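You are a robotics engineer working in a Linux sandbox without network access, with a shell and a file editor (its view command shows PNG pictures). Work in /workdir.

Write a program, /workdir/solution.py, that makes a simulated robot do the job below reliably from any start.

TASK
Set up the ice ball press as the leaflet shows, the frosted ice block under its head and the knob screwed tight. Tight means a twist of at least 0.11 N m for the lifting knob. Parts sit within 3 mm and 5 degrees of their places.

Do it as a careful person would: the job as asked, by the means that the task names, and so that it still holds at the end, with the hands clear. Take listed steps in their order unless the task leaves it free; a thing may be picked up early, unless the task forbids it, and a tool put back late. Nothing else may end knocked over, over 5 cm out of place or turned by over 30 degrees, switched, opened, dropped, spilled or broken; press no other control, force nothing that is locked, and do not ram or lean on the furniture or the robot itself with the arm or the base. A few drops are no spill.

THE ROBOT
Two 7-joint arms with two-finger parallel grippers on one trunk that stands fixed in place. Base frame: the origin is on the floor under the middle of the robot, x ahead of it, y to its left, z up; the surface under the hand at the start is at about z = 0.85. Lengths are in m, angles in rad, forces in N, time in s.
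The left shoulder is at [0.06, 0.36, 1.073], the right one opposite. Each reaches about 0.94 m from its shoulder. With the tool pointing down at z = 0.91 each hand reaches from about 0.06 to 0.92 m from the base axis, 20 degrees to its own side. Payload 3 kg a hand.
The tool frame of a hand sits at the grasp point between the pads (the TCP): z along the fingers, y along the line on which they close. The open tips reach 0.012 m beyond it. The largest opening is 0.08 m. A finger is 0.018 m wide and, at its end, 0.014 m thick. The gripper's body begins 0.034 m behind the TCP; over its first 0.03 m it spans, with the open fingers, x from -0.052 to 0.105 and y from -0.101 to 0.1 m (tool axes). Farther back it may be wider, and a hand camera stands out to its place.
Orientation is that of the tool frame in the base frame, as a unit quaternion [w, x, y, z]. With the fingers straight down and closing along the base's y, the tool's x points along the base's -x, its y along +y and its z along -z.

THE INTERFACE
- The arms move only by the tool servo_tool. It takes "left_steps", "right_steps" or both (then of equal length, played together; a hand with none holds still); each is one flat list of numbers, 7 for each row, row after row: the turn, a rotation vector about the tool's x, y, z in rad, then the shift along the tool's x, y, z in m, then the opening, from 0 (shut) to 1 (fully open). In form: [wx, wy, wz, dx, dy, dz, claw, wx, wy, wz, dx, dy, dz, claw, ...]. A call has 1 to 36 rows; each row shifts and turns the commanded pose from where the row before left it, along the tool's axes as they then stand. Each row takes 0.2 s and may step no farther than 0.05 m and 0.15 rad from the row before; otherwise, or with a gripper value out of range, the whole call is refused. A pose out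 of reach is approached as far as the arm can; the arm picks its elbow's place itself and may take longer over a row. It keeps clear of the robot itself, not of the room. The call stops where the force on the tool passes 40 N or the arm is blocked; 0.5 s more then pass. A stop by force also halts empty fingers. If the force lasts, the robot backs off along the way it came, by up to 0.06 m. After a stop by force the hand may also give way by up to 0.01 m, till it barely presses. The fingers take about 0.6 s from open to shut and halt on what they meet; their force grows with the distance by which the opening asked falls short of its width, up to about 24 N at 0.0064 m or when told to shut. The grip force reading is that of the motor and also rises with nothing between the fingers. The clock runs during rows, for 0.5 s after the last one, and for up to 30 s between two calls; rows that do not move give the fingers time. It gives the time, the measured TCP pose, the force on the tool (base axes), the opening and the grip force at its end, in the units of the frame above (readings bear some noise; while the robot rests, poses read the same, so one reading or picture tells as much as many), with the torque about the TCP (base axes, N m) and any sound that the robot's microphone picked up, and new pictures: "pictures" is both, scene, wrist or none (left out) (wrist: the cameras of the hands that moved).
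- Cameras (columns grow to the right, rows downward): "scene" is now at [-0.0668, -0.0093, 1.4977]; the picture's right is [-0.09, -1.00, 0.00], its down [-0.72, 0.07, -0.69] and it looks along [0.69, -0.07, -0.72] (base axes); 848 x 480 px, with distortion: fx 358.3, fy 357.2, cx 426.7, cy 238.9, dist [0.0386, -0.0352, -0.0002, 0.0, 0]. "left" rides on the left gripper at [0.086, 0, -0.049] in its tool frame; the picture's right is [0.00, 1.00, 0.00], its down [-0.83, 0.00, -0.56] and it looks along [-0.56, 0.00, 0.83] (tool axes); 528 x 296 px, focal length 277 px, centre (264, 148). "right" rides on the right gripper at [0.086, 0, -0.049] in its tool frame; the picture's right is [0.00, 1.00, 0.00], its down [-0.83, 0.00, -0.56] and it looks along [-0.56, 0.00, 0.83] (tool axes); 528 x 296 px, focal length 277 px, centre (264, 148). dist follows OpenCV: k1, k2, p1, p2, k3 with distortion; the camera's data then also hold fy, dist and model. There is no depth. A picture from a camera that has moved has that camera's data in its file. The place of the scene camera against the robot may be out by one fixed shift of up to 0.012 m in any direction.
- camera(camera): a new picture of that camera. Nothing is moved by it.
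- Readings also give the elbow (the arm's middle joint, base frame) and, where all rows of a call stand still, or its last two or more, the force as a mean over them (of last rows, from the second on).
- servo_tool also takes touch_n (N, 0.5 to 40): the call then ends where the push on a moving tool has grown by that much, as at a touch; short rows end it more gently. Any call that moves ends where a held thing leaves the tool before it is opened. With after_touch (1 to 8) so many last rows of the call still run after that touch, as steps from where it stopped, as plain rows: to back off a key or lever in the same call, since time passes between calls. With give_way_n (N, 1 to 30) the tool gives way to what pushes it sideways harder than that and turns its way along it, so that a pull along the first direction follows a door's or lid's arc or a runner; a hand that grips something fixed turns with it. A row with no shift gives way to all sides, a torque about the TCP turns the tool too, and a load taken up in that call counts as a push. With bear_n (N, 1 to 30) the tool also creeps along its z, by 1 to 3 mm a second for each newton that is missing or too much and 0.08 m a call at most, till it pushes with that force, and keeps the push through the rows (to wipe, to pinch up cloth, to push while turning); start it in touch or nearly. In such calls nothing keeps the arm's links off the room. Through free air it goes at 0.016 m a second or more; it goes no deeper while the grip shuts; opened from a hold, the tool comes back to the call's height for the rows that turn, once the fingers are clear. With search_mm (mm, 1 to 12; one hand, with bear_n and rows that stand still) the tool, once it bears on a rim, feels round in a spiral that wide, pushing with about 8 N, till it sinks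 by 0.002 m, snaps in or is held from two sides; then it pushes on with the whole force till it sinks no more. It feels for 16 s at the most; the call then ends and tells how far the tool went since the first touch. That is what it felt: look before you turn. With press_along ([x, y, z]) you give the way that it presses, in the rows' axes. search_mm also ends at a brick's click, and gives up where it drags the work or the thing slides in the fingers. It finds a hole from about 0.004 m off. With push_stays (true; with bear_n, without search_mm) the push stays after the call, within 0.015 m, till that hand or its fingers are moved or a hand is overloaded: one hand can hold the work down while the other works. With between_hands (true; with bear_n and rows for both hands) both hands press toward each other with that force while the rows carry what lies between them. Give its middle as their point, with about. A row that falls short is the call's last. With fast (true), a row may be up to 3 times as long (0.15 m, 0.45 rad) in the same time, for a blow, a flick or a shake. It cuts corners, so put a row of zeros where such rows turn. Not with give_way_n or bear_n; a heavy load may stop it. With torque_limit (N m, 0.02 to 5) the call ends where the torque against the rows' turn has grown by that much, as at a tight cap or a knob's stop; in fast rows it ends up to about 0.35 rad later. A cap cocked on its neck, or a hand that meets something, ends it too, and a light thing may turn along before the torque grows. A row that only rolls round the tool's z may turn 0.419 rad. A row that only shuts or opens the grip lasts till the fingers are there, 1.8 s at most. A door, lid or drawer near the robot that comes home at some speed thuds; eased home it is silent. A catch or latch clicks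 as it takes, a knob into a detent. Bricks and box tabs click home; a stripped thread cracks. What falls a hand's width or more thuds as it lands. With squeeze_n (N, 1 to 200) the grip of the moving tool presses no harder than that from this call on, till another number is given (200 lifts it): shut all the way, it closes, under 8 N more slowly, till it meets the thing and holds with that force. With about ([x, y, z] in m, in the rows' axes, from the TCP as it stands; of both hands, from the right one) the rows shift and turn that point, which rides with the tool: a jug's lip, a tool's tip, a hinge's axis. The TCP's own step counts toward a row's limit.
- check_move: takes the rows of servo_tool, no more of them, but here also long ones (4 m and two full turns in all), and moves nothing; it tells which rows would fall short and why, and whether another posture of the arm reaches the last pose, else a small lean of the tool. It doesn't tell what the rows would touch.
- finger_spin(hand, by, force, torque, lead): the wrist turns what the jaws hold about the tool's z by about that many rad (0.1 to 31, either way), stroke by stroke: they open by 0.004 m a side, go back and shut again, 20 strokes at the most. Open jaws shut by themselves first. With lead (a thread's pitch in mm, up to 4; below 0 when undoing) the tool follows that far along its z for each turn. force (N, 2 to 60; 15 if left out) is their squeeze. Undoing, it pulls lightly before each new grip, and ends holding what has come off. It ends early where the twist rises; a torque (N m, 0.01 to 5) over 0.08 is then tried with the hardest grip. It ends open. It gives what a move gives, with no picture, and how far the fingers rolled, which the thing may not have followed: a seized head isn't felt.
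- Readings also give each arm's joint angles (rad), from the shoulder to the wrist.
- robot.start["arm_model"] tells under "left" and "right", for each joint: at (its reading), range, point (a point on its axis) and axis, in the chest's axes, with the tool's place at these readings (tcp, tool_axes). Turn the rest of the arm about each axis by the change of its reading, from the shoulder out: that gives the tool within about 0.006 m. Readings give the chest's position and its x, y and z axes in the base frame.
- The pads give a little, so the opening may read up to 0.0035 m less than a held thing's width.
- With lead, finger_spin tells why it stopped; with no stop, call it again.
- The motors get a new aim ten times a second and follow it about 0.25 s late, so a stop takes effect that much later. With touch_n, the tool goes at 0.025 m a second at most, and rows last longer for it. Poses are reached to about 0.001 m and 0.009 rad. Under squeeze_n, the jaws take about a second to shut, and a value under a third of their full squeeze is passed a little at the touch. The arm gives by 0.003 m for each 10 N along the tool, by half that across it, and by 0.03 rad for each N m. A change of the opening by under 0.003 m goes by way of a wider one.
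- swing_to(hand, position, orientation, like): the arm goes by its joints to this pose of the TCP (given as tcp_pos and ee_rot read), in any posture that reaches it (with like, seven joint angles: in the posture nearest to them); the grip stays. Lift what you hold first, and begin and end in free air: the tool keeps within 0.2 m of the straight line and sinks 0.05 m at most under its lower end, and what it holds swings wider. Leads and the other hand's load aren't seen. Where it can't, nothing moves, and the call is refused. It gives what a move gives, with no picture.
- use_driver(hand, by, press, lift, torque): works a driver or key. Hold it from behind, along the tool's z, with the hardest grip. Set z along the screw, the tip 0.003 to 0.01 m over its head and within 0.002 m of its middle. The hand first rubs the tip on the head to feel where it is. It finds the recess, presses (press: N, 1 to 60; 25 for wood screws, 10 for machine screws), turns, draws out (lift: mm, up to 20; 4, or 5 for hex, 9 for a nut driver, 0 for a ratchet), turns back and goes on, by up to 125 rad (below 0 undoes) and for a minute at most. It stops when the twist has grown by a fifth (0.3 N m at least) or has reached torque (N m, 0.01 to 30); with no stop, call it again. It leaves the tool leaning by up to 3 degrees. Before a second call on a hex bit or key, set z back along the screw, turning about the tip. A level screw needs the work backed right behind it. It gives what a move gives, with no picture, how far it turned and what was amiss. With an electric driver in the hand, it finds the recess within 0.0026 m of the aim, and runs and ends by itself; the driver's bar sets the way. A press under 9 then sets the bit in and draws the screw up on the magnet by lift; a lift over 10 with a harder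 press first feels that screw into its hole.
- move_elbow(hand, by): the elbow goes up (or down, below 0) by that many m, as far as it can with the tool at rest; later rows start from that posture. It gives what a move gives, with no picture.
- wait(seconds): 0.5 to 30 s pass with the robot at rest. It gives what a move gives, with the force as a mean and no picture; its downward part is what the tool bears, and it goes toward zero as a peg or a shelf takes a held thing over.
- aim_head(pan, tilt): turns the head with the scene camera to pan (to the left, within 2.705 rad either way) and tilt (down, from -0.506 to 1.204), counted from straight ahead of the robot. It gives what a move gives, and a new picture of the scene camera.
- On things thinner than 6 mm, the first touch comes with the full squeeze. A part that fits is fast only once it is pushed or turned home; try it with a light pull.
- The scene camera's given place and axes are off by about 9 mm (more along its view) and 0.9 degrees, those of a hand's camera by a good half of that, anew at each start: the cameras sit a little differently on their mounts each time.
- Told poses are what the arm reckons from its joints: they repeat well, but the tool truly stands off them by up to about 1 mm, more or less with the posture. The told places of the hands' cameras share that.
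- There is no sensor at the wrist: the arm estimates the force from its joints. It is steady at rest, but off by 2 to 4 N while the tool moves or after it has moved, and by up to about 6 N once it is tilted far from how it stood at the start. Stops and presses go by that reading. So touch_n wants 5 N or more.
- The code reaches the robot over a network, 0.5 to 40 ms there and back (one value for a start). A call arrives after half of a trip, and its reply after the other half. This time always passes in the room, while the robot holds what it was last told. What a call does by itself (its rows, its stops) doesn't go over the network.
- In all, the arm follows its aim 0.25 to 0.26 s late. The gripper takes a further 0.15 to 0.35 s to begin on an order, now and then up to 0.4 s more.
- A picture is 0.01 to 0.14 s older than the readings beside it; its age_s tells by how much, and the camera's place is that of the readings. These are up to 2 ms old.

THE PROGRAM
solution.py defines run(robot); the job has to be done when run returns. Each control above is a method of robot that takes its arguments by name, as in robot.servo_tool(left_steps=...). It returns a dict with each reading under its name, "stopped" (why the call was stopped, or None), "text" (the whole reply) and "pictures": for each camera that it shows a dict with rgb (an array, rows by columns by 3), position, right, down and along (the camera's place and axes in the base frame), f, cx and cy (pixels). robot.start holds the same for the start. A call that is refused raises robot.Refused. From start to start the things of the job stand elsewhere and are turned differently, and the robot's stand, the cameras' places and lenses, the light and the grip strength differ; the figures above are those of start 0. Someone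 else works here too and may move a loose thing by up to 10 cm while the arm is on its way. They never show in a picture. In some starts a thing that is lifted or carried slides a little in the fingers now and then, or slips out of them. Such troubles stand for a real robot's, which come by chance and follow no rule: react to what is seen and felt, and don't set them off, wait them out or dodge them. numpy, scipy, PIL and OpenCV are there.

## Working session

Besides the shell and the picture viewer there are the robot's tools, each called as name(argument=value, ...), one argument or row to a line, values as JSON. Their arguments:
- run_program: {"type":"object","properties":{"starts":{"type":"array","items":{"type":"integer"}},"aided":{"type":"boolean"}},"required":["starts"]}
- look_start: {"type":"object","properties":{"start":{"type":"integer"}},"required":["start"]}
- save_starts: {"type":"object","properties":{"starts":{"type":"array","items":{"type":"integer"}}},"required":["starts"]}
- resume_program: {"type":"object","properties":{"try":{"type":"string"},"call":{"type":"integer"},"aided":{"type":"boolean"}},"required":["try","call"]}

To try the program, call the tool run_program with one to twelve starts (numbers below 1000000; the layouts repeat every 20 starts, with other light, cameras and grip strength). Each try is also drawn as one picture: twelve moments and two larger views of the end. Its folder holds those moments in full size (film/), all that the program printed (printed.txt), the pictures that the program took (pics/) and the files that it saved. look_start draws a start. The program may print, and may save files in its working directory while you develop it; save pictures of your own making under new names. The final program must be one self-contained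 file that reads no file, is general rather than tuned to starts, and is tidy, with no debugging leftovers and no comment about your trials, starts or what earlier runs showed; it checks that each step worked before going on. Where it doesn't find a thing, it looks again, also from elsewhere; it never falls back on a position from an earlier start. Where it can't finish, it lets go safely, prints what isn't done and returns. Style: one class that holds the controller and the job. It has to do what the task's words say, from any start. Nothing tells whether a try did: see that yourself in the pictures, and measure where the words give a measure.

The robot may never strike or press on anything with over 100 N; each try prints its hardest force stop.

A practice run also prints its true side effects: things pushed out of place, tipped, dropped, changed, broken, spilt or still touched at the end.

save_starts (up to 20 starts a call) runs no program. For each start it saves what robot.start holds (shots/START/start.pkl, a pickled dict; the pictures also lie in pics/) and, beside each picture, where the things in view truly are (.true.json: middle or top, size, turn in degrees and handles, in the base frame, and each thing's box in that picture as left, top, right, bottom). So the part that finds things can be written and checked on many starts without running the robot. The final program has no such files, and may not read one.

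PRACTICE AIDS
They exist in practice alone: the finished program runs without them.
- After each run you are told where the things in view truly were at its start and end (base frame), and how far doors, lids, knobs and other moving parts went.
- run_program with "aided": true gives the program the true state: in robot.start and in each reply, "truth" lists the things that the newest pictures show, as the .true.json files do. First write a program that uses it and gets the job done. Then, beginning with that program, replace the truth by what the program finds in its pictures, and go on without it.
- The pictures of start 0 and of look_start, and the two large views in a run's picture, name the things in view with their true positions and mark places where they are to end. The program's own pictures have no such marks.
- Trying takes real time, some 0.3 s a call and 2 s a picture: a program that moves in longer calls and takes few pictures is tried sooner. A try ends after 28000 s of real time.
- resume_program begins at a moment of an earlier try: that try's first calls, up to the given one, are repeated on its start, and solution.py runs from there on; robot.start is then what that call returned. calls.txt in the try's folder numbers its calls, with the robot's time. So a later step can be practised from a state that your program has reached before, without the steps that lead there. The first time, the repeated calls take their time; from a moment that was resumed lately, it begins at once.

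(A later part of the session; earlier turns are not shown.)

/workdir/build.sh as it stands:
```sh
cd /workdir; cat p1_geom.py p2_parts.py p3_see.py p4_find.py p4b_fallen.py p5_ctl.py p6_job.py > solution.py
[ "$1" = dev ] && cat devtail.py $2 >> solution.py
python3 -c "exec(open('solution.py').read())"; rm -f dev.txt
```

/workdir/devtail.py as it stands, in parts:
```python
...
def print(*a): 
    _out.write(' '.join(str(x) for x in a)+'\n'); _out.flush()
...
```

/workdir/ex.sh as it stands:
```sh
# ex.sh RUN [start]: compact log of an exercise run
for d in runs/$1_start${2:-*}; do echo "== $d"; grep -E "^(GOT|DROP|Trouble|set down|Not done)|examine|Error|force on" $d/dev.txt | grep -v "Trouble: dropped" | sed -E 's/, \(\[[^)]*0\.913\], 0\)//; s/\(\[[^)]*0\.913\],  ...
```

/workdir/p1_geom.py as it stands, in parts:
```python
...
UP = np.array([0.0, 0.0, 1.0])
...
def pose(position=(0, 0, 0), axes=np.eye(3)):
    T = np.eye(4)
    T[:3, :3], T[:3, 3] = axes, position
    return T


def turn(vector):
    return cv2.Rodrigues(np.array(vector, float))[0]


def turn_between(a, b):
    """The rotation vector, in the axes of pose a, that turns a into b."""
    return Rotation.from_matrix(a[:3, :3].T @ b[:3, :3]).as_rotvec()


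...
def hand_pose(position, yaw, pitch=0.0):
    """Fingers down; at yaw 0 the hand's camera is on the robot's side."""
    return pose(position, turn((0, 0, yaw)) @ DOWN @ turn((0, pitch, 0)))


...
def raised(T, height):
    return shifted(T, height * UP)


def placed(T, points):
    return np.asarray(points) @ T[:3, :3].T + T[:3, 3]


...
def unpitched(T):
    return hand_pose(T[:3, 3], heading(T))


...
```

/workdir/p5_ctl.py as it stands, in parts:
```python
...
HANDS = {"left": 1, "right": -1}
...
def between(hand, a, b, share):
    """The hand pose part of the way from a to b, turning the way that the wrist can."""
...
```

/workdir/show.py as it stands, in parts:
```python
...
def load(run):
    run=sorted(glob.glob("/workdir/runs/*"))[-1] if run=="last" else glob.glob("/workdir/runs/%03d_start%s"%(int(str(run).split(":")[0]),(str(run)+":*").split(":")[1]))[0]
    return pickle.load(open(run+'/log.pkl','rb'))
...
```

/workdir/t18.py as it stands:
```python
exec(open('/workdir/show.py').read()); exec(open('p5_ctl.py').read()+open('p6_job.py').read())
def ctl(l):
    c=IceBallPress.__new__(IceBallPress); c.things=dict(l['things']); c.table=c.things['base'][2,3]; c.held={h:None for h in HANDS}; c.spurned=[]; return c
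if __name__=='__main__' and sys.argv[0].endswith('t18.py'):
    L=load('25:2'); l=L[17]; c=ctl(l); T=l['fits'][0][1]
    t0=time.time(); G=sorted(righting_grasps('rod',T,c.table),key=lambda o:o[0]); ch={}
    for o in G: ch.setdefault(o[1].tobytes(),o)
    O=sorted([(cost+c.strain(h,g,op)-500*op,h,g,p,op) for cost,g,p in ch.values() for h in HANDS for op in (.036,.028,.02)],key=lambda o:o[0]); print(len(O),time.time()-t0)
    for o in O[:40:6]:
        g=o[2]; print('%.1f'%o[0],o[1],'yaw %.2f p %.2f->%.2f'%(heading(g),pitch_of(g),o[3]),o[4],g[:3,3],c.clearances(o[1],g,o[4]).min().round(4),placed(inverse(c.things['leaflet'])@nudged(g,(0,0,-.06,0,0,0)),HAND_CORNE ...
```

```bash
cd /workdir; sh ex.sh 042 | head -90
```

```text
== runs/042_start58
GOT knob 59
Trouble: the left hand did not get through (None)
Trouble: there is no place to put the knob down
Trouble: there is no place to put the knob down
Trouble: there is no place to put the knob down
set down left pitch 0.00 yaw -0.60 [636, -58, 944]
#19  [636, -56, 871] -> err [0, 0, -0] 14.9 tilt 0.5/0 T [([0.636, -0.058, 0.865], 0)]
GOT knob 479
Trouble: the left hand did not get through (None)
Trouble: there is no place to put the knob down
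Trouble: there is no place to put the knob down
Not done: the rod 1 is not in place; the rod 2 is not in place; the ice is not in place; the head is not in place; the knob is not
== runs/042_start61
GOT knob 56
DROP knob [503, -30, 879] pitch 1.0
#19  [528, -24, 871] -> err [-0, -0, 0] -14.5 tilt 179.8/180 T [([0.53, -0.026, 0.865], 180)]
Trouble: the fingers missed the knob
#25  [494, -58, 871] -> err [-0, -0, 1] 14.8 tilt 179.4/180 T [([0.494, -0.062, 0.865], 180)]
set down right pitch 0.88 yaw -2.60 [502, -58, 943]
#30  [491, -55, 871] -> err [-0, -0, -0] -11.6 tilt 65.4/64 T [([0.486, -0.062, 0.866], 64)]
set down left pitch 0.79 yaw -2.20 [501, -29, 938]
GOT knob 235
DROP knob [502, -29, 878] pitch 1.0
#38  [522, -12, 871] -> err [-0, 0, 1] -14.8 tilt 179.3/180 T [([0.524, -0.014, 0.865], 180)]
set down right pitch 0.88 yaw -2.60 [503, -60, 943]
#43  [502, -57, 871] -> err [0, 0, -1] -6.5 tilt 91.7/95 T [([0, -0.061, 0.868], 95)]
set down left pitch 0.93 yaw -2.20 [502, -29, 945]
GOT knob 367
set down right pitch 0.00 yaw 0.20 [502, -29, 945]
Trouble: next 0
== runs/042_start65
GOT knob 58
DROP knob [450, -196, 912] pitch 1.0
#20  [505, -182, 871] -> err [0, 0, 1] -6.2 tilt 179.1/180 T [([0.506, -0.19, 0.865], 180)]
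Trouble: the right hand did not get through (stopped in row 3 (right hand): the arm was blocked (forearm on something outside); th
Trouble: the right hand did not get through (stopped in row 5 (right hand): the arm was blocked (forearm on something outside); th
Trouble: the right hand did not get through (stopped in row 4 (right hand): the arm was blocked (forearm on something outside); th
  [126 servo_tool t=201] ['the right forearm leant on something, up to 136 N', 'stopped in row 5 (right hand): the force on the to
Trouble: the right hand did not get through (stopped in row 5 (right hand): the force on the tool passed its limit at 40 N (the re
Trouble: the right hand did not get through (stopped in row 4 (right hand): the arm was blocked (forearm on something outside); th
Not done: the rod 1 is not in place; the rod 2 is not in place; the ice is not in place; the head is not in place; the knob is not
```

```bash
cd /workdir; sed -n '/DROP/,$p' runs/042_start65/dev.txt | cut -c1-330; tail -32 runs/042_start65/calls.txt | cut -c1-200; ls runs/042_start65 runs/042_start65/film
```

```text
DROP knob [450.4, -196.5, 912.6] pitch 1.0
Trouble: dropped 2
  [67 swing_to t=98.5] ['[-0.1 -0.8  0.2  2.5  0.1  1.4 -0.1]->[ 0.1 -0.8 -0.   2.5 -0.   1.4  0.1]']
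#15 l sight base True 0.97 err [-0.3, -0.5, -0.5] -0.2 tilt 0.0/0
#16 r sight leaflet True 1.00 err [-1.1, 2.3, -0.5] 0.6 tilt 0.0/0
#20 examine knob guess [505.7, -182.5, 871.5] -> err [0.4, 0.1, 1.0] -6.2 tilt 179.1/180 truth [([0.506, -0.19, 0.865], 180)]
  [114 servo_tool t=175.4] ['the right forearm leant on something, up to 32 N', 'stopped in row 3 (right hand): the arm was blocked (forearm on something outside); the commanded pose is now the measured one']
Trouble: the right hand did not get through (stopped in row 3 (right hand): the arm was blocked (forearm on something outside); the commanded pose is now the measured one)
  [118 servo_tool t=184.1] ['the right forearm leant on something, up to 105 N', 'stopped in row 5 (right hand): the arm was blocked (forearm on something outside); the commanded pose is now the measured one']
Trouble: the right hand did not get through (stopped in row 5 (right hand): the arm was blocked (forearm on something outside); the commanded pose is now the measured one)
  [119 servo_tool t=185.1] ['the right forearm leant on something, up to 13 N']
  [120 servo_tool t=186.2] ['the right forearm leant on something, up to 13 N']
  [122 servo_tool t=193.0] ['the right forearm leant on something, up to 48 N', 'stopped in row 4 (right hand): the arm was blocked (forearm on something outside); the commanded pose is now the measured one']
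Trouble: the right hand did not get through (stopped in row 4 (right hand): the arm was blocked (forearm on something outside); the commanded pose is now the measured one)
  [126 servo_tool t=201.4] ['the right forearm leant on something, up to 136 N', 'stopped in row 5 (right hand): the force on the tool passed its limit at 40 N (the readings are from after the stop); the commanded pose is now the me']
Trouble: the right hand did not get through (stopped in row 5 (right hand): the force on the tool passed its limit at 40 N (the readings are from after the stop); the commanded pose is now the measured one)
  [130 servo_tool t=210.7] ['the right forearm leant on something, up to 41 N', 'stopped in row 4 (right hand): the arm was blocked (forearm on something outside); the commanded pose is now the measured one']
Trouble: the right hand did not get through (stopped in row 4 (right hand): the arm was blocked (forearm on something outside); the commanded pose is now the measured one)
  [131 servo_tool t=212.2] ['the right forearm leant on something, up to 29 N', 'stopped in row 5 (right hand): the arm was blocked (forearm on something outside); the commanded pose is now the measured one']
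  [135 swing_to t=220.9] ['[ 1.1 -1.  -0.8  2.7 -1.3  0.4 -2.3]->[ 0.4 -0.1 -0.1  1.9 -0.   1.4  0.3]']
  [137 swing_to t=224.2] ['[ 0.2 -0.8 -0.1  2.5 -0.1  1.4  0.1]->[ 0.1 -0.8 -0.   2.5 -0.   1.4  0.1]']
Not done: the rod 1 is not in place; the rod 2 is not in place; the ice is not in place; the head is not in place; the knob is not in place; the knob is not tight
107 149.5 s servo_tool
108 154.4 s check_move
109 155.8 s servo_tool
110 157.3 s servo_tool
111 165.0 s servo_tool
112 167.8 s servo_tool
113 173.4 s servo_tool
114 175.4 s servo_tool
115 176.3 s servo_tool
116 177.7 s servo_tool
117 182.5 s check_move
118 184.1 s servo_tool
119 185.1 s servo_tool
120 186.2 s servo_tool
121 190.8 s check_move
122 193.0 s servo_tool
123 194.0 s servo_tool
124 195.1 s servo_tool
125 199.8 s check_move
126 201.4 s servo_tool
127 202.3 s servo_tool
128 203.6 s servo_tool
129 208.4 s check_move
130 210.7 s servo_tool
131 212.2 s servo_tool
132 213.5 s servo_tool
133 214.6 s servo_tool
134 216.7 s servo_tool
135 220.9 s swing_to
136 223.2 s servo_tool
137 224.2 s swing_to
138 225.5 s servo_tool
runs/042_start65:
calls.txt
dev.txt
film
film.png
log.pkl
pics
printed.txt
solution.py

runs/042_start65/film:
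00_0s.png
01_13s.png
02_34s.png
03_47s.png
04_66s.png
05_83s.png
06_100s.png
07_117s.png
08_142s.png
09_165s.png
10_195s.png
11_225s.png
```

View /workdir/runs/042_start65/film.png

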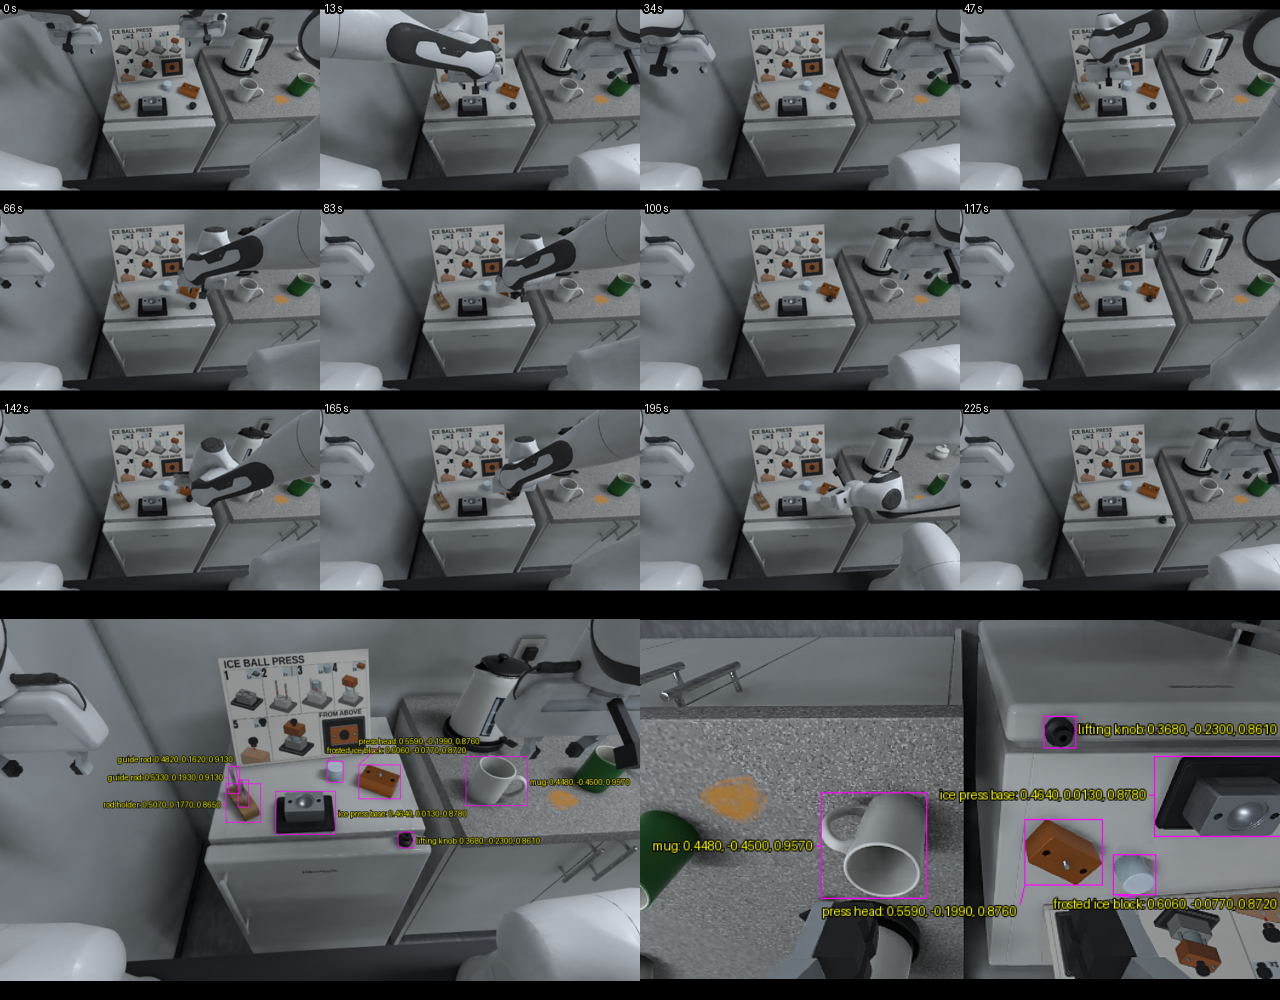

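```bash
cd /workdir && grep -h "^set down" runs/*/dev.txt | grep elbow | awk '{print}' | sed -E 's/[][,]//g' | awk '{printf "%s p%s y%s (%d %d) e %.2f %.2f %.2f\n",$3,$5,$7,$8,$9,$12,$13,$14}' | sort -k8 -n | uniq | awk 'NR<=22'; grep -l "forearm" runs/*/dev.txt; cat t29.py; python3 - <<'E'
import pickle,glob,numpy as np
s=pickle.load(open(sorted(glob.glob('/workdir/shots/*/start.pkl'))[0],'rb'))
m=s['arm_model']['right']
print(m if not isinstance(m,dict) else {k:(v if k!='joints' else '') for k,v in m.items()})
for j in m.get('joints',[]): print(j)
E
```

```text
right p0.88 y2.20 (427 -307) e 0.06 -0.40 1.40
right p0.97 y-0.20 (458 -242) e 0.25 -0.37 1.34
right p0.88 y-2.60 (502 -58) e 0.19 -0.35 1.37
right p0.99 y-3.00 (449 -143) e 0.09 -0.35 1.40
right p0.00 y0.20 (569 -173) e 0.18 -0.34 1.38
right p0.00 y0.60 (486 -297) e 0.08 -0.34 1.40
right p0.25 y0.20 (391 -213) e 0.07 -0.33 1.40
right p-0.47 y0.20 (504 -90) e 0.14 -0.32 1.39
right p0.88 y-2.60 (503 -60) e 0.17 -0.32 1.38
right p0.00 y0.20 (503 -91) e 0.16 -0.31 1.38
right p1.02 y1.00 (516 -265) e 0.26 -0.31 1.32
right p-0.32 y0.19 (502 -30) e 0.17 -0.30 1.38
right p0.00 y0.20 (502 -29) e 0.19 -0.30 1.37
right p0.63 y-0.20 (502 -91) e 0.24 -0.30 1.34
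right p0.64 y2.20 (503 -90) e 0.17 -0.29 1.37
right p0.64 y2.20 (503 -91) e 0.16 -0.28 1.37
right p0.65 y2.20 (502 -90) e 0.17 -0.28 1.37
right p0.65 y2.20 (503 -89) e 0.17 -0.28 1.37
right p0.64 y2.21 (502 -90) e 0.16 -0.27 1.37
right p0.98 y2.20 (501 -89) e 0.18 -0.26 1.36
right p-0.15 y0.20 (534 183) e 0.21 -0.16 1.28
left p0.79 y-2.20 (501 -29) e 0.14 0.16 1.32
runs/016_start7/dev.txt
runs/030_start31/dev.txt
runs/031_start31/dev.txt
runs/035_start41/dev.txt
runs/037_start44/dev.txt
runs/037_start46/dev.txt
runs/042_start65/dev.txt
exec(open('/workdir/show.py').read())
for d in sorted(glob.glob('runs/%s_*'%sys.argv[1])):
    L=pickle.load(open(d+'/log.pkl','rb'))
    R=[l['read'] for l in L if l['read']]
    print(d[5:],' '.join('%s elbow %.2f..%.2f j3 %.1f..%.1f'%(h[0],*[f([s*r[h+'_elbow'][1] for r in R]) for f in (min,max)],*[f([r[h+'_joint angles'][2] for r in R]) for f in (min,max)]) for h,s in (('left',1),('right',-1))))
{'at': [0.1391, -0.16773, 0.0925, 1.97763, 0.01623, 1.33029, 0.22585], 'range': [[-2.86234, 2.86234], [-1.72788, 1.72788], [-2.86234, 2.86234], [0.10472, 3.03687], [-2.86234, 2.86234], [-0.57596, 3.12414], [-3.64774, 2.07694]], 'point': [[0.06, -0.36, 0.0], [0.06, -0.36, 0.0], [0.0078, -0.3673, 0.3116], [0.0869, -0.3485, 0.3253], [0.4692, -0.259, 0.3141], [0.4692, -0.259, 0.3141], [0.555, -0.2392, 0.2072]], 'axis': [[0.0, 0.0, 1.0], [-0.1387, 0.9903, 0.0], [-0.1653, -0.0231, 0.986], [-0.2284, 0.9735, -0.0154], [0.9465, 0.2183, -0.2376], [-0.2246, 0.9744, 0.0004], [0.0005, 0.0005, -1.0]], 'slides': [False, False, False, False, False, False, False], 'tcp': [0.5551, -0.2391, 0.1072], 'tool_axes': [[-1.0, -0.0007, -0.0005], [-0.0007, 1.0, 0.0005], [0.0005, 0.0005, -1.0]]}
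```

```bash
cd /workdir && grep -h "^set down" runs/*/dev.txt | grep elbow | sed -E 's/[][,]//g' | awk '{printf "%.2f %s p%s y%s (%d %d) e %.2f %.2f\n",$14,$3,$5,$7,$8,$9,$12,$13}' | sort -n | uniq | head -14; cat > solution.py <<'E'
import numpy as np
from scipy.spatial.transform import Rotation
def show(r):
    w,x,y,z=r['right_ee_rot']; R=Rotation.from_quat([x,y,z,w]).as_matrix()
    print(r['right_tcp_pos'],'z',R[:,2].round(2),'yaw %.2f pitch %.2f'%(np.arctan2(-R[0,1],R[1,1]),np.arctan2(R[2,0],-R[2,2])),'elbow',r['right_elbow'],r['right_joint angles'],r.get('stopped'))
def run(robot):
    show(robot.start)
    r=robot.move_elbow(hand='right',by=0.4); show(r); print(r['text'][:300])
E
```

```text
1.27 left p0.00 y-0.60 (636 -58) e 0.29 0.24
1.28 right p-0.15 y0.20 (534 183) e 0.21 -0.16
1.31 left p0.11 y-1.80 (684 196) e 0.29 0.39
1.31 left p0.75 y-2.59 (449 -144) e 0.17 0.17
1.31 left p0.75 y-2.60 (447 -144) e 0.17 0.17
1.31 left p0.75 y-2.60 (448 -144) e 0.17 0.17
1.31 left p0.90 y-2.20 (503 -29) e 0.15 0.16
1.32 left p0.00 y-0.20 (713 197) e 0.27 0.33
1.32 left p0.00 y-0.20 (713 197) e 0.27 0.34
1.32 left p0.73 y-2.60 (449 -144) e 0.17 0.17
1.32 left p0.74 y-2.59 (449 -143) e 0.16 0.17
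1.32 left p0.74 y-2.60 (448 -144) e 0.16 0.17
1.32 left p0.75 y-2.60 (447 -144) e 0.16 0.17
1.32 left p0.75 y-2.60 (448 -143) e 0.17 0.17
```

resume_program(
  try="042_start65",
  call=113,
)

```text
start 65: the program ran to its end; ended at 175 s after 1 calls; force stops 0; side effects: press knob is still touched; picture: runs/043_start65/film.png
truly, at the start (base frame, m): ice press base middle [0.464, 0.013, 0.878], turned 90.0 degrees; guide rod middle [0.482, 0.162, 0.913], turned -59.0 degrees; guide rod middle [0.533, 0.193, 0.913], turned -59.0 degrees; frosted ice block middle [0.606, -0.077, 0.872], turned -178.0 degrees; press head middle [0.559, -0.199, 0.876], turned -122.0 degrees; lifting knob middle [0.45, -0.196, 0.865], turned 138.0 degrees; rod holder middle [0.507, 0.177, 0.865], turned -59.0 degrees; kettle lid middle [0.709, -0.515, 1.125], turned to -0.0 degrees (shut 0.0, open 82.0); mug middle [0.448, -0.45, 0.957], turned -120.0 degrees; leaflet middle [0.778, 0.016, 0.983], turned -83.0 degrees; kettle middle [0.708, -0.543, 1.024], turned -90.0 degrees; kettle base middle [0.708, -0.512, 0.921], turned -90.0 degrees; kettle switch middle [0.612, -0.567, 0.948], turned to 0.0 degrees (shut 0.0, open 14.0)
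truly, at the end (base frame, m): ice press base middle [0.464, 0.013, 0.878], turned 90.0 degrees; guide rod middle [0.482, 0.162, 0.913], turned -59.0 degrees; guide rod middle [0.533, 0.193, 0.913], turned -59.0 degrees; frosted ice block middle [0.606, -0.077, 0.872], turned -178.0 degrees; press head middle [0.559, -0.199, 0.876], turned -122.0 degrees; lifting knob middle [0.451, -0.178, 0.935], turned -77.0 degrees; rod holder middle [0.507, 0.177, 0.865], turned -59.0 degrees; leaflet middle [0.778, 0.016, 0.983], turned -83.0 degrees; kettle switch middle [0.612, -0.567, 0.948], turned to 0.0 degrees (shut 0.0, open 14.0); kettle base middle [0.708, -0.512, 0.921], turned -90.0 degrees; kettle middle [0.708, -0.543, 1.024], turned -90.0 degrees
truly, parts that move: kettle lid turns from 0 (shut) to 82 (open) degrees: -0 at the start, -0 to -0 on the way, -0 at the end; kettle switch turns from 0 (shut) to 14 (open) degrees: 0 at the start, 0 to 0 on the way, 0 at the end
[0.4524, -0.1771, 0.9419] z [ 0.71  0.43 -0.56] yaw -2.60 pitch 0.97 elbow [0.151, -0.6239, 1.2428] [1.604, -1.002, -1.58, 2.784, -2.632, 0.545, -1.513] None
[0.4525, -0.1773, 0.9418] z [ 0.71  0.42 -0.57] yaw -2.60 pitch 0.97 elbow [0.1439, -0.5259, 1.341] [1.585, -0.604, -1.395, 2.724, -2.861, 0.384, -0.92] None
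time: 174.8
left_tcp_pos: [0.2805, 0.3498, 1.2003]
left_ee_rot: [0.001, 0.001, 1.0, 0.002]
left_ft_force: [1.4, 0.1, 1.9]
left_moment: [-0.19, 0.26, -0.06]
left_grip_width: 0.08
left_finger_force: 0.0
left_joint angles: [0.009, -1.096, 0.023, 2.578, 0.017, 1.656, 0.019]
left_elbow: [-0.183, 0.3601,
```

```bash
cd /workdir; sh build.sh dev; cat > t33.py <<'E'
exec(open('/workdir/t18.py').read())
S=pickle.load(open(sorted(glob.glob('/workdir/shots/*/start.pkl'))[0],'rb'))
def fk(m,q):
    T=np.eye(4); J=[]; P=[]
    for p,a,d in zip(np.array(m['point']),np.array(m['axis']),np.array(q)-m['at']):
        P.append(placed(T,p)); J.append(T[:3,:3]@a); R=turn(a*d); T=T@pose(p-R@p,R)
    T=T@pose(m['tcp'],np.array(m['tool_axes']).T); J=np.array(J); P=np.array(P)
    return raised(T,1.073),np.vstack([np.cross(J,T[:3,3]-P).T,J.T]),P+1.073*UP
def ik(m,q,T,n=4):
    q=q.copy()
    for _ in range(n):
        F,J,P=fk(m,q); e=np.r_[T[:3,3]-F[:3,3],F[:3,:3]@turn_between(F,T)]
        Ji=J.T@np.linalg.inv(J@J.T+1e-4*np.eye(6)); z=np.zeros(7); z[2]=-.3*q[2]
        q+=Ji@e+(np.eye(7)-Ji@J)@z
    return q
def path(hand,T):
    m=S['arm_model'][hand]; q=np.array(m['at']); F=fk(m,q)[0]; Q=[]
    for B in (unpitched(raised(T,.08)),raised(T,.08),T):
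        for s in np.linspace(0,1,15)[1:]: q=ik(m,q,between(hand,F,B,s),2); Q.append(q)
        F=B
    return np.array(Q),fk(m,q)[2]
def bend(hand,T):
    span=placed(T,(0,0,-0.21))-(0.06,.36*HANDS[hand],1.073); d=np.linalg.norm(span); az=np.arctan2(span[1],span[0])
    dip=np.arccos(np.clip((d*d+0.045)/(0.786*d),-1,1))-np.arcsin(span[2]/d)
    return (turn((0,0,az))@turn((0,dip,0))).T@T[:3,2]
if __name__=='__main__':
  for pos in ((.45,-.18),(.5,-.06),(.62,-.1)):
   for pitch in (-.55,.9,1.4):
    print(pos,pitch)
    for yaw in np.arange(-3,3.2,.6):
        T=hand_pose((*pos,.875),yaw,pitch); Q,P=path('right',T)
        print('   yaw %4.1f j5 %5.2f j6 %5.2f j7 %5.2f j4 %.2f j3 %5.2f elb z %.2f  bend'%(yaw,Q[-1,4],Q[-1,5],Q[-1,6],Q[:,3].max(),Q[-1,2],P[3,2]),bend('right',T).round(2))
E
python3 t33.py | head -75
```

```text
(0.45, -0.18) -0.55
   yaw -3.0 j5  0.14 j6  1.18 j7 -2.99 j4 2.60 j3  0.00 elb z 1.36  bend [ 0.16  0.12 -0.98]
   yaw -2.4 j5 -0.14 j6  1.18 j7 -3.31 j4 2.60 j3 -0.00 elb z 1.36  bend [ 0.16 -0.13 -0.98]
   yaw -1.8 j5 -0.44 j6  1.05 j7  2.67 j4 2.60 j3 -0.00 elb z 1.37  bend [ 0.3  -0.35 -0.89]
   yaw -1.2 j5 -0.78 j6  0.81 j7  2.41 j4 2.60 j3 -0.00 elb z 1.38  bend [ 0.53 -0.5  -0.69]
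   yaw -0.6 j5 -1.24 j6  0.51 j7  2.21 j4 2.69 j3 -0.00 elb z 1.39  bend [ 0.77 -0.5  -0.39]
   yaw  0.0 j5 -1.92 j6  0.18 j7  2.20 j4 2.81 j3  0.01 elb z 1.38  bend [ 0.95 -0.28 -0.1 ]
   yaw  0.6 j5  0.76 j6 -0.49 j7 -0.99 j4 2.92 j3 -1.77 elb z 1.35  bend [ 0.99  0.12 -0.03]
   yaw  1.2 j5  1.50 j6  0.36 j7 -2.16 j4 2.75 j3 -0.00 elb z 1.39  bend [ 0.86  0.43 -0.25]
   yaw  1.8 j5  0.96 j6  0.69 j7 -2.31 j4 2.61 j3  0.00 elb z 1.38  bend [ 0.64  0.52 -0.57]
   yaw  2.4 j5  0.58 j6  0.95 j7 -2.55 j4 2.60 j3  0.00 elb z 1.37  bend [ 0.39  0.43 -0.81]
   yaw  3.0 j5  0.27 j6  1.13 j7 -2.84 j4 2.60 j3  0.00 elb z 1.36  bend [ 0.21  0.23 -0.95]
(0.45, -0.18) 0.9
   yaw -3.0 j5 -0.60 j6 -1.19 j7 -1.12 j4 2.99 j3  1.73 elb z 1.02  bend [ 0.83 -0.35  0.44]
   yaw -2.4 j5  2.59 j6  0.52 j7 -6.01 j4 2.85 j3 -0.01 elb z 1.39  bend [0.83 0.37 0.43]
   yaw -1.8 j5  1.68 j6  0.78 j7  0.53 j4 2.72 j3 -0.00 elb z 1.38  bend [ 0.65  0.75 -0.09]
   yaw -1.2 j5  1.05 j6  1.08 j7  0.53 j4 2.60 j3  0.00 elb z 1.37  bend [ 0.36  0.75 -0.56]
   yaw -0.6 j5  0.60 j6  1.36 j7  0.42 j4 2.60 j3  0.00 elb z 1.34  bend [ 0.04  0.54 -0.84]
   yaw  0.0 j5  0.25 j6  1.56 j7  0.20 j4 2.60 j3  0.00 elb z 1.32  bend [-0.19  0.24 -0.95]
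   yaw  0.6 j5 -0.10 j6  1.60 j7 -0.08 j4 2.60 j3 -0.00 elb z 1.31  bend [-0.23 -0.09 -0.97]
   yaw  1.2 j5 -0.44 j6  1.46 j7 -0.33 j4 2.60 j3 -0.00 elb z 1.33  bend [-0.08 -0.42 -0.91]
   yaw  1.8 j5 -0.83 j6  1.21 j7 -0.49 j4 2.60 j3 -0.00 elb z 1.36  bend [ 0.21 -0.67 -0.71]
   yaw  2.4 j5 -1.37 j6  0.91 j7 -0.55 j4 2.66 j3 -0.00 elb z 1.38  bend [ 0.53 -0.78 -0.32]
   yaw  3.0 j5 -2.15 j6  0.62 j7 -0.43 j4 2.79 j3  0.01 elb z 1.39  bend [ 0.77 -0.6   0.22]
(0.45, -0.18) 1.4
   yaw -3.0 j5  0.01 j6 -0.83 j7 -0.80 j4 3.00 j3  2.20 elb z 0.87  bend [ 0.17 -0.51  0.84]
   yaw -2.4 j5  0.06 j6 -0.80 j7 -5.55 j4 3.01 j3 -2.19 elb z 0.87  bend [0.18 0.53 0.83]
   yaw -1.8 j5  1.76 j6  1.36 j7  0.21 j4 2.73 j3 -0.00 elb z 1.35  bend [0.2  0.97 0.12]
   yaw -1.2 j5  1.15 j6  1.55 j7  0.34 j4 2.60 j3  0.00 elb z 1.32  bend [-0.03  0.91 -0.42]
   yaw -0.6 j5  0.71 j6  1.83 j7  0.36 j4 2.60 j3  0.00 elb z 1.27  bend [-0.37  0.64 -0.67]
   yaw  0.0 j5  0.31 j6  2.09 j7  0.21 j4 2.60 j3  0.00 elb z 1.23  bend [-0.62  0.28 -0.73]
   yaw  0.6 j5 -0.12 j6  2.15 j7 -0.09 j4 2.60 j3 -0.00 elb z 1.22  bend [-0.68 -0.11 -0.73]
   yaw  1.2 j5 -0.53 j6  1.96 j7 -0.31 j4 2.60 j3 -0.00 elb z 1.25  bend [-0.5  -0.49 -0.71]
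   yaw  1.8 j5 -0.94 j6  1.67 j7 -0.37 j4 2.60 j3 -0.00 elb z 1.30  bend [-0.18 -0.81 -0.56]
   yaw  2.4 j5 -1.46 j6  1.42 j7 -0.28 j4 2.66 j3 -0.00 elb z 1.34  bend [ 0.12 -0.98 -0.15]
   yaw  3.0 j5 -2.20 j6  1.32 j7 -0.12 j4 2.87 j3  0.01 elb z 1.37  bend [ 0.22 -0.82  0.52]
(0.5, -0.06) -0.55
   yaw -3.0 j5  0.21 j6  1.31 j7 -2.86 j4 2.26 j3  0.00 elb z 1.31  bend [-0.03  0.19 -0.98]
   yaw -2.4 j5 -0.06 j6  1.35 j7 -3.23 j4 2.26 j3 -0.00 elb z 1.30  bend [-0.08 -0.06 -0.99]
   yaw -1.8 j5 -0.34 j6  1.23 j7 -3.59 j4 2.26 j3 -0.00 elb z 1.32  bend [ 0.06 -0.3  -0.95]
   yaw -1.2 j5 -0.63 j6  0.97 j7  2.38 j4 2.26 j3 -0.00 elb z 1.34  bend [ 0.34 -0.48 -0.81]
   yaw -0.6 j5 -0.98 j6  0.64 j7  2.12 j4 2.32 j3 -0.01 elb z 1.36  bend [ 0.65 -0.52 -0.56]
   yaw  0.0 j5 -1.44 j6  0.27 j7  1.92 j4 2.46 j3 -0.01 elb z 1.36  bend [ 0.89 -0.35 -0.28]
   yaw  0.6 j5  0.00 j6 -0.28 j7 -0.01 j4 2.61 j3  0.01 elb z 1.35  bend [ 0.99  0.   -0.14]
   yaw  1.2 j5  1.44 j6  0.28 j7 -1.92 j4 2.46 j3  0.01 elb z 1.36  bend [ 0.89  0.35 -0.28]
   yaw  1.8 j5  0.98 j6  0.64 j7 -2.12 j4 2.32 j3  0.01 elb z 1.36  bend [ 0.65  0.52 -0.56]
   yaw  2.4 j5  0.63 j6  0.98 j7 -2.38 j4 2.26 j3  0.00 elb z 1.34  bend [ 0.34  0.48 -0.81]
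   yaw  3.0 j5  0.34 j6  1.23 j7 -2.69 j4 2.26 j3  0.00 elb z 1.32  bend [ 0.06  0.3  -0.95]
(0.5, -0.06) 0.9
   yaw -3.0 j5 -2.26 j6  0.50 j7 -0.50 j4 2.48 j3  0.01 elb z 1.36  bend [ 0.85 -0.47  0.22]
   yaw -2.4 j5  2.84 j6  0.38 j7 -6.08 j4 2.55 j3 -0.01 elb z 1.36  bend [0.91 0.16 0.37]
   yaw -1.8 j5  1.84 j6  0.65 j7 -5.66 j4 2.45 j3 -0.00 elb z 1.36  bend [ 0.75  0.66 -0.  ]
   yaw -1.2 j5  1.17 j6  1.01 j7  0.68 j4 2.28 j3  0.00 elb z 1.34  bend [ 0.4   0.78 -0.48]
   yaw -0.6 j5  0.71 j6  1.38 j7  0.57 j4 2.26 j3  0.00 elb z 1.30  bend [-0.02  0.64 -0.77]
   yaw  0.0 j5  0.36 j6  1.70 j7  0.34 j4 2.26 j3  0.00 elb z 1.26  bend [-0.38  0.35 -0.86]
   yaw  0.6 j5 -0.00 j6  1.83 j7 -0.00 j4 2.26 j3  0.00 elb z 1.24  bend [-0.54 -0.   -0.84]
   yaw  1.2 j5 -0.36 j6  1.69 j7 -0.34 j4 2.26 j3  0.00 elb z 1.26  bend [-0.38 -0.35 -0.86]
   yaw  1.8 j5 -0.72 j6  1.38 j7 -0.57 j4 2.26 j3 -0.00 elb z 1.30  bend [-0.02 -0.64 -0.77]
   yaw  2.4 j5 -1.17 j6  1.01 j7 -0.68 j4 2.28 j3 -0.00 elb z 1.34  bend [ 0.41 -0.78 -0.47]
   yaw  3.0 j5 -1.85 j6  0.65 j7 -0.62 j4 2.45 j3  0.00 elb z 1.36  bend [ 0.75 -0.66  0.  ]
(0.5, -0.06) 1.4
   yaw -3.0 j5 -2.44 j6  1.19 j7 -0.17 j4 2.59 j3  0.00 elb z 1.34  bend [ 0.37 -0.65  0.67]
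   yaw -2.4 j5  2.92 j6  1.16 j7 -6.23 j4 2.63 j3 -0.00 elb z 1.35  bend [0.37 0.23 0.9 ]
   yaw -1.8 j5  2.04 j6  1.25 j7 -6.00 j4 2.51 j3 -0.00 elb z 1.33  bend [0.32 0.88 0.36]
   yaw -1.2 j5  1.36 j6  1.48 j7  0.46 j4 2.28 j3  0.00 elb z 1.29  bend [ 0.04  0.97 -0.23]
   yaw -0.6 j5  0.89 j6  1.85 j7  0.53 j4 2.26 j3  0.00 elb z 1.23  bend [-0.39  0.77 -0.51]
   yaw  0.0 j5  0.52 j6  2.28 j7  0.43 j4 2.26 j3  0.00 elb z 1.14  bend [-0.83  0.41 -0.36]
   yaw  0.6 j5 -0.00 j6  2.63 j7 -0.00 j4 2.26 j3 -0.00 elb z 1.05  bend [-0.93 -0.   -0.38]
   yaw  1.2 j5 -0.53 j6  2.28 j7 -0.43 j4 2.26 j3 -0.00 elb z 1.14  bend [-0.83 -0.42 -0.36]
   yaw  1.8 j5 -0.90 j6  1.85 j7 -0.53 j4 2.26 j3 -0.00 elb z 1.23  bend [-0.39 -0.77 -0.51]
   yaw  2.4 j5 -1.37 j6  1.48 j7 -0.46 j4 2.28 j3 -0.00 elb z 1.30  bend [ 0.04 -0.97 -0.23]
   yaw  3.0 j5 -2.05 j6  1.25 j7 -0.28 j4 2.51 j3  0.00 elb z 1.33  bend [ 0.32 -0.87  0.36]
(0.62, -0.1) -0.55
   yaw -3.0 j5  0.13 j6  1.52 j7 -2.93 j4 2.03 j3  0.00 elb z 1.24  bend [-0.46  0.13 -0.88]
   yaw -2.4 j5 -0.14 j6  1.52 j7 -3.36 j4 2.03 j3 -0.00 elb z 1.24  bend [-0.45 -0.13 -0.89]Exception ignored on flushing sys.stdout:
BrokenPipeError: [Errno 32] Broken pipe
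```

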